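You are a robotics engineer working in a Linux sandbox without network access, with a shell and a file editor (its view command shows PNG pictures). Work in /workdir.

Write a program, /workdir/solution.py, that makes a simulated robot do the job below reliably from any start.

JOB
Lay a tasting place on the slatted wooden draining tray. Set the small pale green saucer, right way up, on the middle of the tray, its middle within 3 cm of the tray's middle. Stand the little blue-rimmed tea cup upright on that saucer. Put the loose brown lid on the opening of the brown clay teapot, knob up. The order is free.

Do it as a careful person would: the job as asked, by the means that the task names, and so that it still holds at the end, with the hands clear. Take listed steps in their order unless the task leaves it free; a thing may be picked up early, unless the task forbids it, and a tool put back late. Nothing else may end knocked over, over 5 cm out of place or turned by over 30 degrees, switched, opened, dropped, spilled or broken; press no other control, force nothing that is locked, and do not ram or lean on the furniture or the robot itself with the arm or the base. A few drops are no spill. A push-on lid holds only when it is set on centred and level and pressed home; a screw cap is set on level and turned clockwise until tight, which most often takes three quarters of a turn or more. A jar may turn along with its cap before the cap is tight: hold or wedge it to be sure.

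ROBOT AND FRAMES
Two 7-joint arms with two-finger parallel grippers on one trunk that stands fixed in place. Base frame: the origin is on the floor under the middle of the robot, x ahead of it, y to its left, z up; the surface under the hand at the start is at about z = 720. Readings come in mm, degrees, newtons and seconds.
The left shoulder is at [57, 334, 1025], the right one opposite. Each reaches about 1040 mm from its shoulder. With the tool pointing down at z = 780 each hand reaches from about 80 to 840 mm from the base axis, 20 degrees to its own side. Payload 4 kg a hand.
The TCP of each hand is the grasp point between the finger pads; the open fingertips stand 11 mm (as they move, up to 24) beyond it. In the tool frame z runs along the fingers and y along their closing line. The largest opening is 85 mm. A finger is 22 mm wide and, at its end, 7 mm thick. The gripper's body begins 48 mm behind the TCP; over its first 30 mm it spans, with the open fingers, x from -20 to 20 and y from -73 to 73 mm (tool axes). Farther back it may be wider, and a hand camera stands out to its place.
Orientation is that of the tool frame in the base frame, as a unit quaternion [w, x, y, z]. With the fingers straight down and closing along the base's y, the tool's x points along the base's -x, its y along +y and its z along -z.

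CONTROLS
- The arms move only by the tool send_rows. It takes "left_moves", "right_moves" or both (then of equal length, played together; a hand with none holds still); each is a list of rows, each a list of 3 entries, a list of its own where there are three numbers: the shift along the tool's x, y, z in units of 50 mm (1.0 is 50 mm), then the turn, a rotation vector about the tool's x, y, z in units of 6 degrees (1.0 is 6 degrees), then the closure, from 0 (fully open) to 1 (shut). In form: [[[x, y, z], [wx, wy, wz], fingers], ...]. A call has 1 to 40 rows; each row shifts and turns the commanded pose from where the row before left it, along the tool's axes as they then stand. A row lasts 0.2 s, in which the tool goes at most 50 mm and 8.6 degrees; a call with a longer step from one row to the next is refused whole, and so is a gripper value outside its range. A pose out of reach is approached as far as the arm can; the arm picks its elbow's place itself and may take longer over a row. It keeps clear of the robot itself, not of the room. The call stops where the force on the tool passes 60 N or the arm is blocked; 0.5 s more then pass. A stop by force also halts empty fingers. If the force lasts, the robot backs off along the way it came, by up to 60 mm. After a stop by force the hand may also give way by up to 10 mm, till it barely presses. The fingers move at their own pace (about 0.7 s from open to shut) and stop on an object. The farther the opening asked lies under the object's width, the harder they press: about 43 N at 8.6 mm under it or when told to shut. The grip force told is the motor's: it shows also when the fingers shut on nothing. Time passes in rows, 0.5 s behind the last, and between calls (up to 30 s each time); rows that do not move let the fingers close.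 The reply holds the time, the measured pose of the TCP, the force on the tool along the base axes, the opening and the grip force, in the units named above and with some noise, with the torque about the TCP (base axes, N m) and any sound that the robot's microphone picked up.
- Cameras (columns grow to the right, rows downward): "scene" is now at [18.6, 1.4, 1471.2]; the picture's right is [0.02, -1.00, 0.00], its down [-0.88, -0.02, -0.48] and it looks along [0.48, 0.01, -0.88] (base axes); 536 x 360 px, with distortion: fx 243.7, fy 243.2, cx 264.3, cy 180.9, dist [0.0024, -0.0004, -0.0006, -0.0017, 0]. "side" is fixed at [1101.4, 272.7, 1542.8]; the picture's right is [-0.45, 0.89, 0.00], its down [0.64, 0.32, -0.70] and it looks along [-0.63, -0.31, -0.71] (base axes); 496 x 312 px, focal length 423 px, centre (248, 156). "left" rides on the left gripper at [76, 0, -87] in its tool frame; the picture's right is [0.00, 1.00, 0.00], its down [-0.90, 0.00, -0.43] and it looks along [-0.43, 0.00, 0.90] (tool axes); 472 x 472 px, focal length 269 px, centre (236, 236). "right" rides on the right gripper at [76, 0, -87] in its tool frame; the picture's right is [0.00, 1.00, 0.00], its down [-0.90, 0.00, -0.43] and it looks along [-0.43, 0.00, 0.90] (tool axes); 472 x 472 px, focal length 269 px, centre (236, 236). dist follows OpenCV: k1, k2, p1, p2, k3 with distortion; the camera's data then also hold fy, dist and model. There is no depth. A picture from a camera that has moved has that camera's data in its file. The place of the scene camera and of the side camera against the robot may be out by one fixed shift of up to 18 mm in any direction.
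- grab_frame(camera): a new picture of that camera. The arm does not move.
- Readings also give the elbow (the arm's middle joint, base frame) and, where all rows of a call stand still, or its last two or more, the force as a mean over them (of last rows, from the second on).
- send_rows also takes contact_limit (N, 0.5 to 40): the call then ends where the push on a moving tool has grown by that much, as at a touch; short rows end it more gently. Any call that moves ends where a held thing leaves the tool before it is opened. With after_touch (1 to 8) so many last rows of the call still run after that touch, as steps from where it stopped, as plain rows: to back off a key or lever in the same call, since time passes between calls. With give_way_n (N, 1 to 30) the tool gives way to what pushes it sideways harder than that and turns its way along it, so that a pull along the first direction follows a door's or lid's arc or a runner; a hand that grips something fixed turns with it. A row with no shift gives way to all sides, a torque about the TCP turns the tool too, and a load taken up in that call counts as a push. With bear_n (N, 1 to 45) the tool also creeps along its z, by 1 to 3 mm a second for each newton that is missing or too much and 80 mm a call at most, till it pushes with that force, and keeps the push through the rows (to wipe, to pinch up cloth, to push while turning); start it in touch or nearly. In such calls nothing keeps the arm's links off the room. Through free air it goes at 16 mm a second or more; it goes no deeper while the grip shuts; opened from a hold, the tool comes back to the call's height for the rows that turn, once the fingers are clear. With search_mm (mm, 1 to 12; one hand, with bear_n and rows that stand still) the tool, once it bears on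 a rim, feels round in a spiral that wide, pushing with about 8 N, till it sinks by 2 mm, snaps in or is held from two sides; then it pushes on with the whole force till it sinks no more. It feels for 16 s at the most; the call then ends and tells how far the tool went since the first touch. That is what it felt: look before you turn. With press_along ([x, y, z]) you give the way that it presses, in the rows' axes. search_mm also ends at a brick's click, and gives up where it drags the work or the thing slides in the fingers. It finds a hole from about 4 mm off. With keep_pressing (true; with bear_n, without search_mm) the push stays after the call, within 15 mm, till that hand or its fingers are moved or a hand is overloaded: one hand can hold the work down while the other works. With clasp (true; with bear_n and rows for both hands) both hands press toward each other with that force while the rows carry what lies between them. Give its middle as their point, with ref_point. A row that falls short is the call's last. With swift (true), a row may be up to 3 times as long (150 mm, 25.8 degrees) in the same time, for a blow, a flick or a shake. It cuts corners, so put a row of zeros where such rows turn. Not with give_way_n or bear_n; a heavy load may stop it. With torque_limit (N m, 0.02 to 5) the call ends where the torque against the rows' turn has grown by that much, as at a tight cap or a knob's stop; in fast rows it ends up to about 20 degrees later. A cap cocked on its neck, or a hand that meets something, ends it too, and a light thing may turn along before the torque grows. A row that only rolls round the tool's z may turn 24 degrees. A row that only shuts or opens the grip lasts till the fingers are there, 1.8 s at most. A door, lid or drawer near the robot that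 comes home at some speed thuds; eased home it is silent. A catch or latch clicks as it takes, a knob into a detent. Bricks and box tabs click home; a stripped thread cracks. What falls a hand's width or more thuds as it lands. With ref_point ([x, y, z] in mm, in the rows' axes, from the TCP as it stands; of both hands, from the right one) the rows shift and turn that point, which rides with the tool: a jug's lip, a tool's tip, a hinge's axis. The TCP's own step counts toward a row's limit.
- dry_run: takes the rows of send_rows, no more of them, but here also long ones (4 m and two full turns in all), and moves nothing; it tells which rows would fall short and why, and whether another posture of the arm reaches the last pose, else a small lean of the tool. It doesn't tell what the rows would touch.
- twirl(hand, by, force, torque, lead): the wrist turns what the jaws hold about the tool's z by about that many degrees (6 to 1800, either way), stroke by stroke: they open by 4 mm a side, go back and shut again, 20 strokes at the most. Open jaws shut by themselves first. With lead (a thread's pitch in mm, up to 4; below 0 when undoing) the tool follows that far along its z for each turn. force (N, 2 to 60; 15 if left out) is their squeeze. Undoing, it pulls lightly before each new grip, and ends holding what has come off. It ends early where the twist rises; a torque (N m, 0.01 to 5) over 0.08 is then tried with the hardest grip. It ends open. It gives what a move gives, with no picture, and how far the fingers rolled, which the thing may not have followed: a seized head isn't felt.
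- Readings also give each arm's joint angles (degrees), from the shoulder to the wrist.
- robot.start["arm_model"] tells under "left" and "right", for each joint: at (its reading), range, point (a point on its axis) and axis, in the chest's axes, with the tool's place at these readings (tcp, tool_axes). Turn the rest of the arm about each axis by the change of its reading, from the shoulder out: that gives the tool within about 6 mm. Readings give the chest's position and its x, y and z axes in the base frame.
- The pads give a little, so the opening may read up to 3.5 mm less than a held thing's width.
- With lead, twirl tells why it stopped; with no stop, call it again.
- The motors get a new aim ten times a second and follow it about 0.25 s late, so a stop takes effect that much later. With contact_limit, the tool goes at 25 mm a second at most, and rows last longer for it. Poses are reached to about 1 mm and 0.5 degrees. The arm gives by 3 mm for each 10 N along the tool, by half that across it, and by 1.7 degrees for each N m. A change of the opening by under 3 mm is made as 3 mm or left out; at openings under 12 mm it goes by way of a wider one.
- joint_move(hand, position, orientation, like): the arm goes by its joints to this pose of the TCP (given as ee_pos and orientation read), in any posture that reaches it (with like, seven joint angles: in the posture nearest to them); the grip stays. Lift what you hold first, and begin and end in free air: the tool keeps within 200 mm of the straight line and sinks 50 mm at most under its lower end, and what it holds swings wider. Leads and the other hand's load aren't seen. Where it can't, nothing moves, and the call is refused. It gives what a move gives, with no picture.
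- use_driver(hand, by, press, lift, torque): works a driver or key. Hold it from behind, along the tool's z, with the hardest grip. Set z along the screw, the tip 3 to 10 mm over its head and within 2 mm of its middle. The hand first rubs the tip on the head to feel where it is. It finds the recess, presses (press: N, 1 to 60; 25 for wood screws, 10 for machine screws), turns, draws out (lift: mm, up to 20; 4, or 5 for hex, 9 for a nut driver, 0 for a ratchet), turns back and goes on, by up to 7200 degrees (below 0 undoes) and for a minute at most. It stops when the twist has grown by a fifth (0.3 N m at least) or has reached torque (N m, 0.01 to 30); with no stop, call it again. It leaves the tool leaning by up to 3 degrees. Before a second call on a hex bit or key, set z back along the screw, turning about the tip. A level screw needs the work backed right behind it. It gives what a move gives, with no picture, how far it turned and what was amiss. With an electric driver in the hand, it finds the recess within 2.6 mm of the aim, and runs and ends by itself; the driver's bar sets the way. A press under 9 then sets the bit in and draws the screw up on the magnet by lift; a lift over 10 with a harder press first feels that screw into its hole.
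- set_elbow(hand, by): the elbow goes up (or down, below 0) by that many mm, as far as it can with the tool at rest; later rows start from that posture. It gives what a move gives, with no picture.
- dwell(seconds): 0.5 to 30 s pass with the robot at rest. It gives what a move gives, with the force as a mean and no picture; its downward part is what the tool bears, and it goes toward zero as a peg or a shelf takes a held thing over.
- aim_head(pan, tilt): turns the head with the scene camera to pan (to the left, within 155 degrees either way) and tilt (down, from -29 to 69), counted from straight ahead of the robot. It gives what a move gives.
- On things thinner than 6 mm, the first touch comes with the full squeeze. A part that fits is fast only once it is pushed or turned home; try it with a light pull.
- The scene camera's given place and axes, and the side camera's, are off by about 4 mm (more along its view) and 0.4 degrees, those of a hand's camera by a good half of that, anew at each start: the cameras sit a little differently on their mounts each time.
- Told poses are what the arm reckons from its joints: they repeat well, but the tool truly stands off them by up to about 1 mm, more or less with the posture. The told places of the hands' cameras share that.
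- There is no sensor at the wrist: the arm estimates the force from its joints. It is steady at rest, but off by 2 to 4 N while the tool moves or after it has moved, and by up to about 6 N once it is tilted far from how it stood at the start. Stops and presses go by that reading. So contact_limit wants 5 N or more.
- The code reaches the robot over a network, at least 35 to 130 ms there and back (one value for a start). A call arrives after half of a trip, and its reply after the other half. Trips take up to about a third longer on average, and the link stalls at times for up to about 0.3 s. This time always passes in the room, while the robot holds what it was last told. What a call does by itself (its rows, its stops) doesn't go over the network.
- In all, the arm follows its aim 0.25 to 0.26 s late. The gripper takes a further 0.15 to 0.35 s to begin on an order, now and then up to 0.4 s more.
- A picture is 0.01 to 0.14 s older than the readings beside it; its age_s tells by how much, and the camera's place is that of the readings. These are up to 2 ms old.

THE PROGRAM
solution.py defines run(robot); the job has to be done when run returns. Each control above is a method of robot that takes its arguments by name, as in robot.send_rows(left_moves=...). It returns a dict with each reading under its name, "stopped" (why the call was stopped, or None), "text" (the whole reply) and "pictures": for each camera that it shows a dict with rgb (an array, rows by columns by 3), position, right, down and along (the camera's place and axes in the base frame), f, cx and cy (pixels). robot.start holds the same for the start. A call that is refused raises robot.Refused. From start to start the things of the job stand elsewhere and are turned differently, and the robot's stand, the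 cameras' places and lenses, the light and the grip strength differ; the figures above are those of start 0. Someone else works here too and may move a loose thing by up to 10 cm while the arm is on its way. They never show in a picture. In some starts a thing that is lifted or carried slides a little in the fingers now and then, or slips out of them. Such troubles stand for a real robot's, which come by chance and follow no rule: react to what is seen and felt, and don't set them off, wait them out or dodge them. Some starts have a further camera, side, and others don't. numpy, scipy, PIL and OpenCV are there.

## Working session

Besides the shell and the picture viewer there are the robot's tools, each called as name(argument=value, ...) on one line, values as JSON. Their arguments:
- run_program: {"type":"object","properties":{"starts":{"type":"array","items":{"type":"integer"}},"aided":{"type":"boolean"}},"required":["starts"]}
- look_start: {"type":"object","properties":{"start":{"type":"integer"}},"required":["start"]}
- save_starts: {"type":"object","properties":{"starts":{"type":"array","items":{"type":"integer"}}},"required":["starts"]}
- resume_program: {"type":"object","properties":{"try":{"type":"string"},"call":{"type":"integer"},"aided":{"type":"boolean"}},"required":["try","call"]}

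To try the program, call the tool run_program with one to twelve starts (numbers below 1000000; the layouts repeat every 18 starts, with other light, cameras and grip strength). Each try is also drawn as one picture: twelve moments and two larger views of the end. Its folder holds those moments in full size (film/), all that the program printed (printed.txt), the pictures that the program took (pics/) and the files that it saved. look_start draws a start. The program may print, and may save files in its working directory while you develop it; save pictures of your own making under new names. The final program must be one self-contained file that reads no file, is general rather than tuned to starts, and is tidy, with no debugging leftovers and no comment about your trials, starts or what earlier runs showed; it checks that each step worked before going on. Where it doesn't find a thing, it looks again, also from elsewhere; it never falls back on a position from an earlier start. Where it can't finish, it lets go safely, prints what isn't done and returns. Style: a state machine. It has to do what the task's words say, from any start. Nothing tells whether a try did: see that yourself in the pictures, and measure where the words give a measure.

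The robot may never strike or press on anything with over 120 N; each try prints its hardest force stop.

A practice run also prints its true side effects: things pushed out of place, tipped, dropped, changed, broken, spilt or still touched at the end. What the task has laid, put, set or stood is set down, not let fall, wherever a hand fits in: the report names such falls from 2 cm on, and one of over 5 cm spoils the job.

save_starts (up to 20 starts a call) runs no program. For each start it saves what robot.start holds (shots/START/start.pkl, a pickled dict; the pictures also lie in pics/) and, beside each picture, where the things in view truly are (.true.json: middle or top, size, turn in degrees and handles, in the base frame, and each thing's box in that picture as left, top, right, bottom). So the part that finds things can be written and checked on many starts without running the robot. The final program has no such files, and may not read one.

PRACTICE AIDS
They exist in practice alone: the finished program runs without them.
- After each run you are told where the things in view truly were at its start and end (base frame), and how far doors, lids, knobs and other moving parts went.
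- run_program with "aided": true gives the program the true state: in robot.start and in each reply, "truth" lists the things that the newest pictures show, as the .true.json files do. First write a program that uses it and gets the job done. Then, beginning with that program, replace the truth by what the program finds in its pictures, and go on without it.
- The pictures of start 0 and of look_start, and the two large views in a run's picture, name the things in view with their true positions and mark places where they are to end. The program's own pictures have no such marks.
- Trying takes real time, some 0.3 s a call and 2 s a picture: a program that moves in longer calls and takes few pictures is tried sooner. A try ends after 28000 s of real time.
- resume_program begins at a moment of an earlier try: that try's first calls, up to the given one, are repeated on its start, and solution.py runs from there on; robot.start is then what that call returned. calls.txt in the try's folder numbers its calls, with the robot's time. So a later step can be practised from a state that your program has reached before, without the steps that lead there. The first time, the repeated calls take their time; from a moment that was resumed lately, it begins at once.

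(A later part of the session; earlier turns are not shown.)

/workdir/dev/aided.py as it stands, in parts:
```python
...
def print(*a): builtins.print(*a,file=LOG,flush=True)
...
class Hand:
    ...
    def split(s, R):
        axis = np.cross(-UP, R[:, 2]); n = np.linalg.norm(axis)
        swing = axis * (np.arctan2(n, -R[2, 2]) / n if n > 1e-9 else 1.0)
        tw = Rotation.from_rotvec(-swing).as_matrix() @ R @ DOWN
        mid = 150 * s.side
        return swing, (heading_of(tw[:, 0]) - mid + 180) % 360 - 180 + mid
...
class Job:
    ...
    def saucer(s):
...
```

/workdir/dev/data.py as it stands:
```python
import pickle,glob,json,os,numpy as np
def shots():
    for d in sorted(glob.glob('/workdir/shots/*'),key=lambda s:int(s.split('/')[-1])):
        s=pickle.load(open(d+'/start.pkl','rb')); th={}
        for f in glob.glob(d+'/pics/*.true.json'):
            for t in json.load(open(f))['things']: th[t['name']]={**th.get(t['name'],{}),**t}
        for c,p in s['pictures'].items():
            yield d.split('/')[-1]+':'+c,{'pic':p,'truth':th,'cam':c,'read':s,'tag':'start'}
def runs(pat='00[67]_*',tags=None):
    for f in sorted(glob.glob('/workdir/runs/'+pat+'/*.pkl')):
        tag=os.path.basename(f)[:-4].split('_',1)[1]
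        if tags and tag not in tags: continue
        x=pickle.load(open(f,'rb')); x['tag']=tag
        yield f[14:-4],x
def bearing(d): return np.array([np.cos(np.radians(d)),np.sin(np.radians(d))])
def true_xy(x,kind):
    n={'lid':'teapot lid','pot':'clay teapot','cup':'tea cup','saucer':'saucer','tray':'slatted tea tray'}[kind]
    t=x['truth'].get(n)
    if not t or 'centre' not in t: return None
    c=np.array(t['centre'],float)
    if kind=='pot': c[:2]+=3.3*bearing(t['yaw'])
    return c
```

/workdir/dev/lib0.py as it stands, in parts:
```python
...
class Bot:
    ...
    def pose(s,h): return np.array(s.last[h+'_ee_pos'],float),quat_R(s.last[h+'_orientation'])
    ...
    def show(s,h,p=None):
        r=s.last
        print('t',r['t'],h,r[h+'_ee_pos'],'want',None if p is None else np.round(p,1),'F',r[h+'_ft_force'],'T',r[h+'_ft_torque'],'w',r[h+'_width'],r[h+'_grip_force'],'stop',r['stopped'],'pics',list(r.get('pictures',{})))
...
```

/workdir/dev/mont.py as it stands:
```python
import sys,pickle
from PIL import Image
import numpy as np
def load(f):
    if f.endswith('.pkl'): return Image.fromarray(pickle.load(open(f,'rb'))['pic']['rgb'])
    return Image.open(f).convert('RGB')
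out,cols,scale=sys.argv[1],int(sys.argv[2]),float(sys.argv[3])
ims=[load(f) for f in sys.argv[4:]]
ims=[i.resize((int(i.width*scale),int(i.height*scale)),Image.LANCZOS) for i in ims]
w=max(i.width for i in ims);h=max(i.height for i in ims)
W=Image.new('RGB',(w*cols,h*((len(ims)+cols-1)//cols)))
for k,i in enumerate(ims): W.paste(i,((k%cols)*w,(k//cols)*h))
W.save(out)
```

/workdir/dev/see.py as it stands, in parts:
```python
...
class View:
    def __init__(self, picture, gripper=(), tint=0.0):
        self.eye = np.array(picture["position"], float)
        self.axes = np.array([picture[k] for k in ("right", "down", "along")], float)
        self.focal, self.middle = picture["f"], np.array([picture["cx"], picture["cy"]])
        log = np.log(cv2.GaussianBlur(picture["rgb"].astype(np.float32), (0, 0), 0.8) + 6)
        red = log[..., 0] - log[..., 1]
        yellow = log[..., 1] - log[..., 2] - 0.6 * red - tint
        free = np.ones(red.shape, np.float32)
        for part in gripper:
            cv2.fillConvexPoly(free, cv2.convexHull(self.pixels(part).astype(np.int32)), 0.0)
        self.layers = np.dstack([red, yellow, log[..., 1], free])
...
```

```bash
cd /workdir; ls runs/007_start6 | grep -i cup; grep -n -A40 "cup approach" runs/007_start6/log.txt | cut -c1-260 | head -50; python3 dev/mont.py pics/m.png 5 0.8 runs/007_start6/*cup*.pkl
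```

```text
20_cupfar.pkl
21_cupnear.pkl
22_cuppre.pkl
23_cuplift.pkl
24_cuplost.pkl
25_cupfar.pkl
26_cupnear.pkl
27_cuppre.pkl
28_cuplift.pkl
29_cupover.pkl
30_cupover2.pkl
31_cupset.pkl
32_cupdone.pkl
53:cup approach 0.07525940708218802 right 25 -15
54-  go right 78.8 [449.  -75.4 899.6] err 0.8 F [1.1, 2.0, 0.1] w 85.2   []
55-cupfar [('saucer', [788.0, -51.0, 761.0], 0), ('tea cup', [487.0, -86.0, 741.0], 0), ('teapot lid', [729.0, 418.0, 809.0], 0), ('clay teapot', [729.0, 421.0, 760.0], 0)]
56-  go right 80.1 [457.1 -78.3 819.5] err 1.1 F [0.0, 1.9, 0.3] w 85.2   []
57-cupnear [('saucer', [788.0, -51.0, 761.0], 0), ('tea cup', [487.0, -86.0, 741.0], 0), ('teapot lid', [729.0, 418.0, 809.0], 0), ('clay teapot', [729.0, 421.0, 760.0], 0)]
58-  go right 83.8 [487.8 -85.6 760.4] err 1.0 F [-0.3, 2.1, 0.7] w 85.2   []
59-cuppre [('saucer', [788.0, -51.0, 761.0], 0), ('tea cup', [487.0, -86.0, 741.0], 0), ('teapot lid', [729.0, 418.0, 809.0], 0), ('clay teapot', [729.0, 421.0, 760.0], 0)]
60-  grip right 61.6 29.6
61-  go right 88.0 [486.4 -86.7 819.7] err 1.0 F [0.4, 2.5, -1.0] w 17.6 stopped in row 6 (right hand): the held thing left the tool; the commanded pose is now the measured one  []
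62-cuplift [('saucer', [788.0, -51.0, 761.0], 0), ('tea cup', [508.0, -66.0, 745.0], 56), ('teapot lid', [729.0, 418.0, 809.0], 0), ('clay teapot', [729.0, 421.0, 760.0], 0)]
63-  grip right 85.2 0.0
64-  go right 91.1 [485.9 -86.7 879.7] err 0.5 F [0.5, 1.3, -0.4] w 85.2   []
65-cuplost [('saucer', [788.0, -51.0, 761.0], 0), ('tea cup', [515.0, -69.0, 744.0], 61), ('teapot lid', [729.0, 418.0, 809.0], 0), ('clay teapot', [729.0, 421.0, 760.0], 0)]
66-  go left 92.2 [ 420.1  470.  1039.9] err 0.1 F [1.5, -1.3, -1.9] w 85.2   []
67:cup approach 0.0002594070821880285 right 25 0
68-  go right 93.6 [476.2 -68.8 899.8] err 1.2 F [-0.5, 0.8, -0.1] w 85.2   []
69-cupfar [('saucer', [788.0, -51.0, 761.0], 0), ('tea cup', [515.0, -69.0, 744.0], 61), ('teapot lid', [729.0, 418.0, 809.0], 0), ('clay teapot', [729.0, 421.0, 760.0], 0)]
70-  go right 94.9 [484.7 -69.4 820.8] err 0.9 F [0.7, 3.1, -0.4] w 85.2   []
71-cupnear [('saucer', [788.0, -51.0, 761.0], 0), ('tea cup', [515.0, -69.0, 744.0], 61), ('teapot lid', [729.0, 418.0, 809.0], 0), ('clay teapot', [729.0, 421.0, 760.0], 0)]
72-  go right 98.6 [515.3 -68.4 759.3] err 1.0 F [0.1, 2.3, 1.3] w 85.2   []
73-cuppre [('saucer', [788.0, -51.0, 761.0], 0), ('tea cup', [515.0, -69.0, 744.0], 61), ('teapot lid', [729.0, 418.0, 809.0], 0), ('clay teapot', [729.0, 421.0, 760.0], 0)]
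74-  grip right 64.7 29.7
75-  go right 102.7 [514.6 -68.7 820.1] err 0.5 F [-0.5, 2.3, -1.6] w 64.7   []
76-cuplift [('saucer', [788.0, -51.0, 761.0], 0), ('tea cup', [514.0, -75.0, 805.0], 59), ('teapot lid', [729.0, 418.0, 809.0], 0), ('clay teapot', [729.0, 421.0, 760.0], 0)]
77-  go right 105.4 [723.1 -76.6 827.7] err 0.6 F [0.7, 0.8, -1.5] w 64.7   []
78-cupover [('saucer', [788.0, -51.0, 761.0], 0), ('tea cup', [725.0, -83.0, 812.0], 60), ('teapot lid', [729.0, 418.0, 809.0], 0), ('clay teapot', [729.0, 421.0, 760.0], 0)]
79-  go right 107.8 [788.7 -50.5 820.8] err 1.2 F [-0.4, 2.2, -1.0] w 64.7   []
80-cupover2 [('saucer', [788.0, -51.0, 761.0], 0), ('tea cup', [790.0, -57.0, 805.0], 60), ('teapot lid', [729.0, 418.0, 809.0], 0), ('clay teapot', [729.0, 421.0, 760.0], 0)]
81-  go right 110.8 [788.1 -49.9 807.2] err 22.2 F [-0.2, 1.8, 0.2] w 64.7 stopped in row 11 (right hand): the force on the tool changed by as much as was asked; the commanded pose now lies on the row's line, as far along as   []
82-cup dz 47.200000000000045
83-cupset [('saucer', [788.0, -51.0, 761.0], 0), ('tea cup', [790.0, -56.0, 792.0], 59), ('teapot lid', [729.0, 418.0, 809.0], 0), ('clay teapot', [729.0, 421.0, 760.0], 0)]
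84-  grip right 85.2 0.1
85-  go right 114.6 [764.2 -58.8 889.8] err 1.3 F [1.0, 2.8, -1.8] w 85.2   []
86-cupdone [('saucer', [788.0, -51.0, 761.0], 0), ('tea cup', [789.0, -55.0, 791.0], 61), ('teapot lid', [729.0, 418.0, 809.0], 0), ('clay teapot', [729.0, 421.0, 760.0], 0)]
87-  go right 118.5 [ 420.  -470.5 1040.3] err 0.6 F [1.0, 2.8, 0.7] w 85.2   []
88-end [('saucer', [788.0, -51.0, 761.0], 0), ('tea cup', [789.0, -55.0, 791.0], 61), ('teapot lid', [729.0, 418.0, 809.0], 0), ('clay teapot', [729.0, 421.0, 760.0], 0)]
```

View /workdir/pics/m.png

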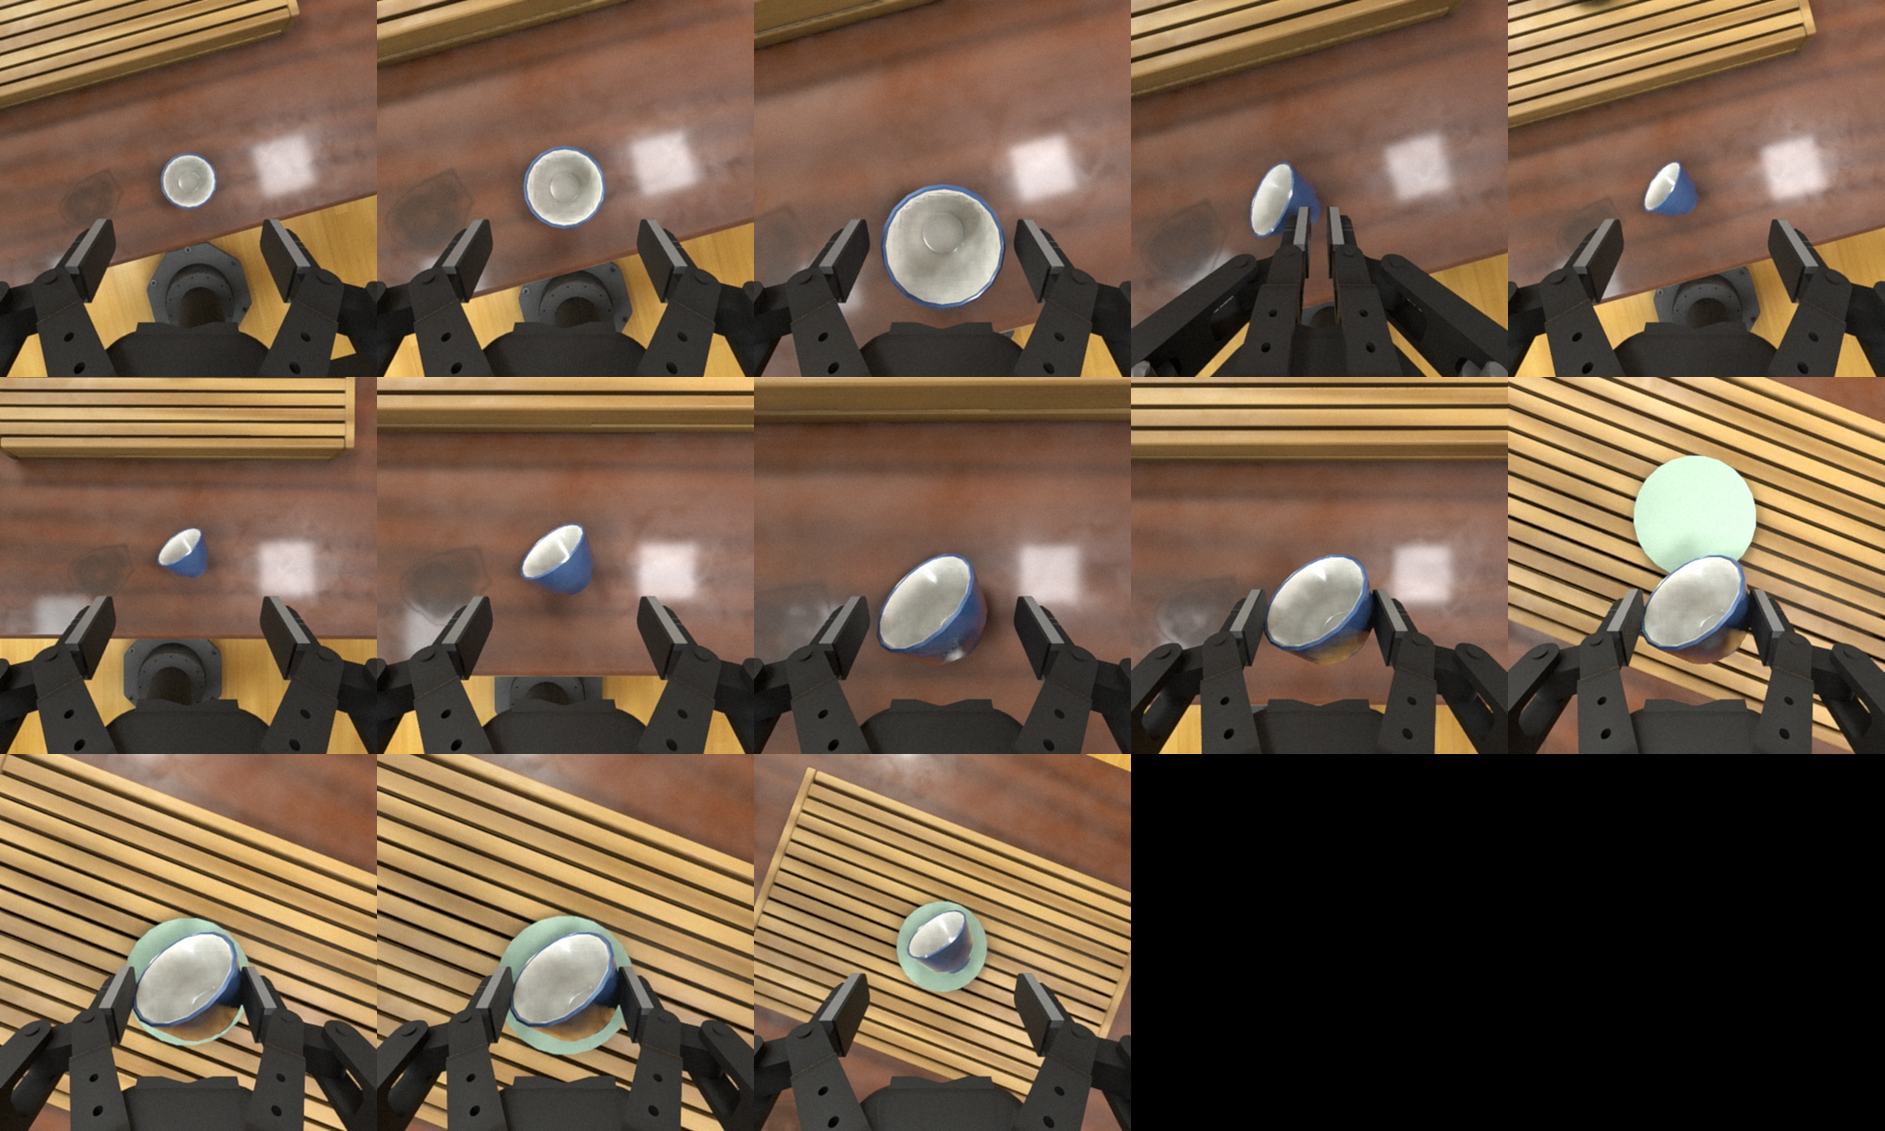

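```bash
cd /workdir; cat > dev/p1_see.py <<'E'
"""Lays a tasting place: the lid on the teapot, the saucer on the tray, the cup on the saucer.

Lengths are in mm and angles in degrees. A thing's place is the point under its middle on which it
stands, in the base frame. A pose is a pair: the position of the TCP and the rotation of the tool.
"""
from collections import Counter, namedtuple
from enum import Enum, auto

import cv2
import numpy as np
from scipy.ndimage import gaussian_filter, minimum_filter1d
from scipy.spatial.transform import Rotation

TABLE = 720.0
TRAY_TOP = TABLE + 35.0
TRAY_HALF = np.array([140.0, 220.0])
WORKSPACE = np.array([[230.0, -700.0], [1000.0, 700.0]])

# radius and height: the circle by which a thing is seen; spread and top: the room that it takes up.
Shape = namedtuple("Shape", "radius height spread top")
SHAPES = {
    "lid": Shape(35.2, 7.5, 35.0, 40.0),
    "pot": Shape(30.2, 76.0, 100.0, 80.0),
    "saucer": Shape(50.0, 11.0, 50.0, 12.0),
    "cup": Shape(30.5, 42.0, 33.0, 43.0),
}

UP = np.array([0.0, 0.0, 1.0])
TOOL_DOWN = np.diag([-1.0, 1.0, -1.0])
CAMERA = np.array([76.0, 0.0, -87.0])
CAMERA_SLANT = 25.0


# ---------------------------------------------------------------- geometry

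def bearing(angle):
    """The level unit vector, or vectors, at this heading."""
    angle = np.radians(angle)
    return np.stack([np.cos(angle), np.sin(angle), 0 * angle], axis=-1)


def heading_of(vector):
    return float(np.degrees(np.arctan2(vector[1], vector[0])))


def at(point, z):
    return np.array([point[0], point[1], z], float)


def apart(a, b):
    """The distance between two points, as seen from above."""
    return float(np.hypot(a[0] - b[0], a[1] - b[1]))


def ramp(value, zero, one):
    return np.clip((value - zero) / (one - zero), 0, 1)


def attitude(yaw, heading=0.0, tilt=0.0):
    """The tool pointing down and turned by yaw, its fingers then swung by tilt toward heading."""
    swing = Rotation.from_rotvec(np.cross(bearing(heading), UP) * np.radians(tilt))
    return (swing * Rotation.from_euler("z", yaw, degrees=True)).as_matrix() @ TOOL_DOWN


def leaning(heading, tilt):
    """The fingers swung toward heading, closing across it, with the camera on that side."""
    return attitude(heading + 180, heading, tilt)


def tip_length(opening):
    """How far the fingertips stand beyond the TCP."""
    return np.sqrt(57.5 ** 2 - (opening / 2 - 5.5) ** 2) - 33.0


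class Tray(namedtuple("Tray", "middle yaw")):
    def outside(self, point):
        """How far a point lies outside the tray's outline; below zero within it."""
        offset = np.subtract(point, self.middle)
        local = np.array([offset @ bearing(self.yaw), offset @ bearing(self.yaw + 90)])
        beyond = np.abs(local) - TRAY_HALF
        return float(np.linalg.norm(np.maximum(beyond, 0)) + min(beyond.max(), 0))


# ---------------------------------------------------------------- seeing

Colours = namedtuple("Colours", "red yellow light free")
Sighting = namedtuple("Sighting", "score place")
TABLE_COLOUR = np.array([0.31, 0.01], np.float32)


class View:
    """A hand camera's picture, as logarithmic colour ratios that shade and glare hardly change."""

    def __init__(self, picture, pose, opening, cast):
        self.eye = np.array(picture["position"], float)
        self.axes = np.array([picture[key] for key in ("right", "down", "along")], float)
        self.focal = picture["f"]
        self.centre = np.array([picture["cx"], picture["cy"]])
        log = np.log(cv2.GaussianBlur(picture["rgb"].astype(np.float32), (0, 0), 0.8) + 6)
        red = log[..., 0] - log[..., 1]
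        yellow = log[..., 1] - log[..., 2] - 0.6 * red
        self.layers = np.dstack([red, yellow, log[..., 1], self.past_fingers(red.shape, pose, opening)])
        self.cast = self.colour_cast() if cast is None else cast
        self.layers[..., :2] -= self.cast

    def past_fingers(self, size, pose, opening):
        """The mask of what the gripper doesn't hide."""
        half, tip = opening / 2, tip_length(opening)
        pad = [(half - 1, tip), (half + 8, tip), (half + 14, tip - 38), (half - 1, tip - 38)]
        links = [(half - 1, tip - 38), (half + 24, tip - 36), (85, -55), (0, -55)]
        free = np.ones(size, np.float32)
        for part in (pad, links):
            for side in (-1, 1):
                corners = np.array([[x, side * y, z] for x in (-12.5, 12.5) for y, z in part])
                outline = self.pixels(corners @ pose[1].T + pose[0]).astype(np.int32)
                cv2.fillConvexPoly(free, cv2.convexHull(outline), 0.0)
        return free

    def colour_cast(self):
        red, yellow, _, free = np.moveaxis(self.layers, -1, 0)
        table = (free > 0) & (red > 0.12) & (np.abs(yellow) < 0.12)
        if table.mean() < 0.1:
            return np.zeros(2, np.float32)
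        return np.median(self.layers[table][:, :2], axis=0) - TABLE_COLOUR

    def pixels(self, points):
        local = (points - self.eye) @ self.axes.T
        pixels = self.focal * local[..., :2] / np.maximum(local[..., 2:], 1e-3) + self.centre
        return pixels.clip(-4000, 4000).astype(np.float32)

    def sample(self, points):
        """The colours at a grid of points in the room."""
        values = cv2.remap(self.layers, self.pixels(points), None, cv2.INTER_LINEAR)
        red, yellow, light, free = np.ascontiguousarray(np.moveaxis(values, -1, 0))
        return Colours(red, yellow, light, free > 0.99)


class Plan:
    """A view laid flat on a level plane, for trying an outline at every cell of a region at once."""

    def __init__(self, view, z, region, margin, cell):
        self.z, self.cell, self.corner = z, cell, region[0]
        self.pad = int(margin / cell) + 1
        self.size = np.ceil((region[1] - region[0]) / cell).astype(int)
        xs, ys = (low + cell * np.arange(-self.pad, n + self.pad) for low, n in zip(self.corner, self.size))
        self.colours = view.sample(np.stack(np.broadcast_arrays(xs[:, None], ys[None], z), axis=-1))

    def shifted(self, layer, offset):
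        i, j = self.pad + np.rint(offset[:2] / self.cell).astype(int)
        return layer[i:i + self.size[0], j:j + self.size[1]]

    def outline_score(self, points, normals, gap, evidence, least):
        """The mean evidence along what shows of an outline, of which the share least has to show."""
        total, count = np.zeros(self.size, np.float32), np.zeros(self.size, np.float32)
        for point, normal in zip(points, normals):
            def beside(layer, outward):
                return self.shifted(layer, point + outward * normal)
            shows = beside(self.colours.free, -gap) & beside(self.colours.free, gap)
            total += shows * evidence(beside)
            count += shows
        return total / np.maximum(count, least * len(points)) * (0.8 + 0.2 * count / len(points))

    def peaks(self, score, count, spacing):
        score = cv2.GaussianBlur(score, (0, 0), 0.6)
        for _ in range(count):
            i, j = np.unravel_index(score.argmax(), score.shape)
            yield float(score[i, j]), at(self.corner + self.cell * np.array([i, j]), self.z)
            cv2.circle(score, (int(j), int(i)), int(spacing / self.cell), 0.0, -1)


def clay(c):
    return ramp(c.yellow, 0.07, 0.15) * ramp(c.red, 0.26, 0.33) * ramp(c.light, 5.3, 5.0)


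def wood(c):
    return ramp(c.yellow, 0.10, 0.18) * ramp(c.red, 0.37, 0.30) * ramp(c.red, -0.05, 0.03) * ramp(c.light, 3.9, 4.3)


def pale_green(c):
    green = ramp(c.red, 0.06, -0.02) * ramp(c.yellow, 0.02, 0.10) * ramp(c.light, 4.1, 4.5)
    overexposed = ramp(c.red, 0.14, 0.08) * ramp(c.light, 5.45, 5.54)
    return np.maximum(green, 0.8 * overexposed)


def white(c):
    return ramp(c.red, 0.20, 0.13) * ramp(c.yellow, -0.10, -0.03) * ramp(c.light, 3.9, 4.3)


def rim_evidence(kind, c):
    """What speaks for a thing's circle at a point, judged by the colours to either side of it."""
    if kind == "lid":
        like = clay(c)
        return lambda beside: ((0.7 * beside(like, -4) + 0.3 * beside(like, -14)) * (1 - beside(like, 4))
                               * ramp(beside(c.light, -14) - beside(c.light, -4), -0.7, -0.4))
    if kind == "pot":
        like = clay(c)
        return lambda beside: (ramp(beside(c.light, 4) - beside(c.light, -4), 0.15, 0.5)
                               * np.maximum(beside(like, 5), beside(like, 12)))
    if kind == "saucer":
        like, bright = pale_green(c), ramp(c.light, 3.9, 4.3)
        return lambda beside: beside(like, -4) * (1 - beside(like, 5)) * beside(bright, -30)
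    like = white(c)
    blue = cv2.erode(c.red + c.yellow, np.ones((3, 3)))
    return lambda beside: beside(like, -7) * ramp(beside(c.red + c.yellow, -7) - beside(blue, 1), 0.03, 0.15) * (1 - beside(like, 7))


def trace(view, kind, middle):
    """Fits a thing's level circle to the edge near middle.

    Gives the circle's middle, at the distance that its size tells, and the share of it that fits.
    """
    rays = bearing(np.arange(0, 360, 2.0))
    weights = (0, 0, 3) if kind == "pot" else (10, 10, 3)
    middle, radius = np.array(middle, float), SHAPES[kind].radius
    pixel = np.linalg.norm(middle - view.eye) / view.focal
    for reach in (6.0, max(3.0, 2.5 * pixel), 2.5 * pixel):
        radii = radius + np.arange(-reach - pixel, reach + pixel, pixel / 4)
        colours = view.sample(middle + rays[:, None] * radii[:, None])
        smooth = gaussian_filter(np.dstack(colours[:3]) * weights, (1.2, 1.5, 0), mode=("wrap", "nearest", "nearest"))
        edge = np.linalg.norm(np.gradient(smooth, axis=1), axis=2)
        peak = edge.argmax(axis=1)
        shows = minimum_filter1d(colours.free.all(axis=1), 5, mode="wrap")
        rows = np.nonzero(shows & (peak > 2) & (peak < len(radii) - 3))[0]
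        if len(rows) < 30:
            return middle, 0.0
        before, top, after = (edge[rows, peak[rows] + k] for k in (-1, 0, 1))
        found = radii[peak[rows]] + pixel / 8 * (before - after) / (before - 2 * top + after - 1e-9)
        design = np.column_stack([rays[rows, :2], np.ones(len(rows))])
        fit = np.array([0, 0, radius])
        for scale in (reach, reach / 2, pixel, pixel / 2, pixel / 2):
            weight = np.minimum(top, np.median(top)) / (1 + ((found - design @ fit) / scale) ** 2)
            fit = np.linalg.lstsq(design * weight[:, None], found * weight, rcond=None)[0]
        middle[:2] += fit[:2]
        radius = fit[2]
    fitting = np.abs(found - design @ fit) < max(0.8 * pixel, 0.6)
    return view.eye + (middle - view.eye) * SHAPES[kind].radius / radius, fitting.sum() / len(rays)


def around(point, span):
    return np.array([point[:2] - span, point[:2] + span])


def see_round(view, kind, floor, region=WORKSPACE):
    """All that passes for a round thing standing at about that height, the likeliest first."""
    shape = SHAPES[kind]
    plan = Plan(view, floor + shape.height, region, shape.radius + 16, 2.0)
    rays = bearing(np.arange(0, 360, 11.25))
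    score = plan.outline_score(shape.radius * rays, rays, 4, rim_evidence(kind, plan.colours), 0.5)
    sightings = []
    for likeness, guess in plan.peaks(score, 3, shape.radius):
        if likeness > 0.3:
            middle, share = trace(view, kind, guess)
            misfit = abs(middle[2] - guess[2]) / (view.eye[2] - guess[2])
            merit = likeness * ramp(share, 0.1, 0.6) * ramp(misfit, 0.2, 0.1)
            sightings.append(Sighting(float(merit), middle - shape.height * UP))
    return sorted(sightings, key=lambda s: -s.score)


def see_tray(view):
    """The best fit of the tray's outline, and how well it fits."""
    plan = Plan(view, TRAY_TOP, WORKSPACE, 300, 5.0)
    like = cv2.GaussianBlur(cv2.morphologyEx(wood(plan.colours), cv2.MORPH_CLOSE, np.ones((3, 3))), (0, 0), 1.0)
    best = (0.0, None)
    for yaw in range(-90, 90, 3):
        points, normals = [], []
        for side in range(4):
            normal, along = bearing(yaw + 90 * side), bearing(yaw + 90 * side + 90)
            for share in np.linspace(-0.9, 0.9, 8):
                points.append(TRAY_HALF[side % 2] * normal + share * TRAY_HALF[1 - side % 2] * along)
                normals.append(normal)
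        score = plan.outline_score(points, normals, 8, lambda beside: beside(like, -8) * (1 - beside(like, 8)), 0.6)
        merit, middle = next(plan.peaks(score, 1, 0))
        if merit > best[0]:
            best = (merit, Tray(middle, yaw))
    return best
E
cat > dev/ev3.py <<'E'
import sys; sys.path.insert(0,'dev')
from data import shots,runs,true_xy,pickle,glob
from p1_see import *
import itertools, time
np.set_printoptions(precision=1,suppress=True,linewidth=200)
CAST={}
def view(n,x):
    r=x['read']; h=x['cam']
    R=Rotation.from_quat(r[h+'_orientation'],scalar_first=True).as_matrix()
    key=(n.split('/')[0],h)
    v=View(x['pic'],(np.array(r[h+'_ee_pos']),R),r[h+'_width'],CAST.get(key)); CAST[key]=v.cast
    return v
NAME={'lid':'teapot lid','pot':'clay teapot','cup':'tea cup','saucer':'saucer'}
if __name__=='__main__':
  res={k:[] for k in SHAPES}
  for n,x in itertools.chain(shots(),runs(tags=['survey','lidfar','lidnear','lidpre','potlook','liddone','tray','saucerfar','saucernear','cupfar','cupnear','cuppre','saucerdone','cupover','cupdone'])):
    if x['cam'] not in('left','right'): continue
    v=view(n,x)
    for k in SHAPES:
        c=true_xy(x,k)
        if c is None: continue
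        floor=c[2]-{'lid':20,'pot':40,'cup':21.5,'saucer':6}[k]
        l=true_xy(x,'lid')
        present=not(k=='pot' and l is not None and l[2]>800 and apart(l,c)<20) and x['truth'][NAME[k]].get('tilt',0)<10 and not (k=='lid' and floor>725)
        if k=='lid' and floor>725: floor=720
        ring=at(c,floor+SHAPES[k].height)+bearing(np.arange(0,360,10.))*(SHAPES[k].radius+4)
        vis=v.sample(ring[None]).free.mean()*present
        S=see_round(v,k,floor)
        t=[s for s in S if apart(s.place,c)<15 and present]; f=[s for s in S if apart(s.place,c)>=15 or not present]
        res[k].append((n,vis,t[0].score if t else 0,f[0].score if f else 0,f[0].place if f else None,c,t[0].place-at(c,floor) if t else None,x['tag']))
  pickle.dump(res,open('/tmp/res.pkl','wb'))
  print('cast',np.round(np.percentile(np.array(list(CAST.values())),[0,50,100],axis=0),2).tolist())
  for k,r in res.items():
    t=sorted([(s,n,vis) for n,vis,s,*_ in r if vis>0.7]); f=sorted([(f,n,p,c) for n,vis,s,f,p,c,*_ in r],key=lambda a:-a[0])
    print(k,len(t),'true pct',np.round(np.percentile([a[0] for a in t],[0,5,25,50]),2).tolist())
    for a in t[:7]: print('   low %.2f %s vis %.2f'%a)
    for a in f[:7]: print('   false %.2f %s %s true %s'%a)
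    for tag in sorted({a[7] for a in r}):
        e=np.array([a[6] for a in r if a[7]==tag and a[6] is not None and a[1]>0.5])
        if len(e)>5: print('     ',tag,len(e),'mean',e.mean(0),'sd',e.std(0),'min score %.2f'%min(a[2] for a in r if a[7]==tag and a[1]>0.5))
E
time python3 dev/ev3.py
```

```text
cast [[-0.08, -0.07], [-0.01, -0.01], [0.05, 0.04]]
lid 114 true pct [0.0, 0.68, 0.83, 0.88]
   low 0.00 007_start1/01_survey vis 1.00
   low 0.43 007_start2/06_lidpre vis 0.75
   low 0.57 007_start7/09_lidpre vis 0.75
   low 0.60 007_start6/06_lidpre vis 0.72
   low 0.67 007_start4/09_lidpre vis 0.75
   low 0.67 007_start3/06_lidpre vis 0.72
   low 0.68 007_start2/09_lidpre vis 0.75
   false 0.79 007_start1/01_survey [421.   39.4 704.2] true [417.  54. 740.]
   false 0.49 007_start10/27_cupnear [497.1 259.4 705.2] true [460. 286. 809.]
   false 0.47 007_start7/23_saucernear [576.  257.6 717.2] true [587. 274. 809.]
   false 0.47 6:left [776.8 359.9 709.1] true [487. 271. 740.]
   false 0.46 106:left [789.7 458.8 715. ] true [655. 183. 740.]
   false 0.42 007_start7/17_saucernear [572.5 249.8 718.3] true [587. 274. 809.]
   false 0.37 007_start12/12_tray [640.  262.  718.8] true [644. 296. 809.]
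      lidfar 17 mean [-0.1  0.9 -0.8] sd [1.7 2.2 4.2] min score 0.86
      lidnear 17 mean [-0.2  0.8  0.3] sd [1.7 2.2 4.1] min score 0.87
      lidpre 16 mean [-0.   0.7  1.3] sd [1.5 2.1 4.1] min score 0.43
      start 56 mean [ 0.3 -0.7 -1.7] sd [2.8 2.6 4.1] min score 0.41
      survey 16 mean [ 0.4  0.2 -3.9] sd [2.4 3.2 4.7] min score 0.00
pot 56 true pct [0.81, 0.85, 0.91, 0.94]
   low 0.81 9:left vis 1.00
   low 0.81 7:left vis 0.89
   low 0.85 101:left vis 0.97
   low 0.85 12:left vis 1.00
   low 0.86 14:left vis 1.00
   low 0.86 4:left vis 0.97
   low 0.86 117:left vis 1.00
   false 0.68 6:left [748.3 419.5 700.4] true [729.1 417.7 760. ]
   false 0.64 106:left [738.6 438.7 701.1] true [719.7 435.9 760. ]
   false 0.56 007_start5/04_lidfar [428.7 417.3 697.1] true [438.1 397.5 760. ]
   false 0.36 114:left [752.8 423.3 693.2] true [729.1 417.7 760. ]
   false 0.22 007_start3/14_saucernear [905.1 -71.9 722.7] true [494.8 317.7 760. ]
   false 0.19 007_start10/08_potlook [429.6 277.  707.4] true [460.2 285.2 760. ]
   false 0.19 007_start5/12_tray [468.8 302.8 714.2] true [438.1 397.5 760. ]
      potlook 13 mean [0.6 0.7 1.4] sd [2.1 2.1 3.6] min score 0.97
      start 34 mean [ 0.2 -0.6 -0.4] sd [2.6 2.5 5.5] min score 0.00
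      survey 12 mean [ 1.1  1.  -1.5] sd [2.  2.8 4.7] min score 0.90
saucer 128 true pct [0.62, 0.73, 0.86, 0.94]
   low 0.62 007_start7/02_survey vis 1.00
   low 0.63 007_start9/17_saucernear vis 0.89
   low 0.67 007_start5/18_saucernear vis 0.92
   low 0.68 007_start7/23_saucernear vis 0.89
   low 0.72 007_start7/17_saucernear vis 0.89
   low 0.72 007_start2/27_cupover vis 1.00
   low 0.72 007_start3/35_cupover vis 1.00
   false 0.75 007_start3/01_survey [918.6 244.5 728.8] true [ 449. -335.  726.]
   false 0.68 106:left [928.4 376.  729.1] true [ 480. -278.  726.]
   false 0.65 16:left [934.6 381.  726.1] true [ 480. -278.  726.]
   false 0.61 109:left [853.4 428.2 733.8] true [ 414. -250.  726.]
   false 0.60 115:left [824.5 219.4 744.8] true [ 447. -379.  726.]
   false 0.57 8:left [811.5 266.5 747.3] true [ 450. -294.  726.]
   false 0.56 0:left [851.4 268.  739.5] true [ 523. -409.  726.]
      cupdone 13 mean [0.1 0.6 2.8] sd [2.  1.8 2.5] min score 0.83
      cupover 13 mean [-0.1  0.6  2.1] sd [1.8 1.6 2.7] min score 0.72
      saucerdone 12 mean [-2.3  0.9  5.7] sd [1.9 1.4 2.8] min score 0.78
      saucerfar 19 mean [0.2 0.1 4.7] sd [2.  1.3 2.3] min score 0.79
      saucernear 19 mean [-2.5 -2.4  4.1] sd [2.5 1.7 1.6] min score 0.63
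      start 38 mean [-0.8  1.4  7.2] sd [3.2 2.8 3.5] min score 0.73
      survey 13 mean [-1.7  1.5  9.3] sd [2.1 2.2 2.6] min score 0.62
      tray 6 mean [2.4 6.4 9.4] sd [2.7 4.2 3.5] min score 0.52
cup 153 true pct [0.0, 0.0, 0.0, 0.8]
   low 0.00 006_start0/33_cupdone vis 1.00
   low 0.00 007_start1/14_saucernear vis 1.00
   low 0.00 007_start1/27_cupdone vis 1.00
   low 0.00 007_start10/04_lidfar vis 0.72
   low 0.00 007_start10/11_liddone vis 1.00
   low 0.00 007_start10/33_cupdone vis 1.00
   low 0.00 007_start11/01_survey vis 1.00
   false 0.99 106:right [485.5  44.7 744. ] true [491.  62. 741.]
   false 0.99 007_start7/02_survey [440.8 -71.  756.4] true [446. -55. 741.]
   false 0.94 007_start2/04_lidfar [512.5  93.8 740.5] true [496.  95. 741.]
   false 0.94 007_start6/19_saucerdone [501.8 -81.  751.7] true [487. -86. 741.]
   false 0.94 110:right [491.1  74.1 746.4] true [496.  95. 741.]
   false 0.92 0:left [520.  129.8 747.1] true [529. 114. 741.]
   false 0.92 007_start5/02_survey [501.6 -66.9 749.6] true [509. -49. 741.]
      cupfar 13 mean [-0.8  0.4 20.8] sd [1.9 1.9 4. ] min score 0.83
      cupnear 13 mean [ 0.  -0.  13.1] sd [1.7 1.8 3.3] min score 0.80
      cuppre 13 mean [ 2.  -0.3  7.8] sd [1.5 1.9 2.3] min score 0.80
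      lidfar 7 mean [ 3.3  5.3 17. ] sd [2.9 6.8 6.4] min score 0.00
      start 32 mean [-1.1 -2.8 23.5] sd [4.7 8.8 7.4] min score 0.00
      survey 8 mean [-3.9  0.5 23.7] sd [ 2.1 11.8  7.1] min score 0.00
      tray 7 mean [ 5.1  1.4 23.6] sd [5.6 7.6 4.8] min score 0.00
real	1m23.635s
user	1m21.985s
sys	0m5.870s
```

```bash
cd /workdir; cat > /tmp/c.py <<'E'
import sys; sys.path.insert(0,'dev')
from ev3 import *
res=pickle.load(open('/tmp/res.pkl','rb'))['saucer']
D=dict(shots()); D.update(dict(runs(tags=['survey','saucerfar','saucernear','tray'])))
ims=[]
def crop(n,p,txt):
    x=D[n]; v=view(n,x); u=v.pixels(at(p,p[2]+11)).astype(int)
    im=cv2.getRectSubPix(x['pic']['rgb'],(120,120),(float(u[0]),float(u[1])))
    med=np.median(im[48:72,48:72].reshape(-1,3),0).astype(int)
    im=cv2.resize(im,(200,200),interpolation=cv2.INTER_CUBIC); cv2.putText(im,txt+' %d,%d,%d'%tuple(med),(2,14),0,0.45,(0,255,0)); ims.append(im)
for a in sorted(res,key=lambda a:-a[3])[:16]:
    if a[0] in D: crop(a[0],a[4],'F%.2f'%a[3])
for a in [a for a in sorted(res,key=lambda a:a[2]) if a[1]>0.7 and a[0] in D][:32-len(ims)]: crop(a[0],at(a[5],720),'T%.2f'%a[2])
cv2.imwrite('pics/m.png',np.vstack([np.hstack(ims[i:i+8]) for i in range(0,32,8)])[...,::-1])
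E
python3 /tmp/c.py
```

```text
(no output)
```

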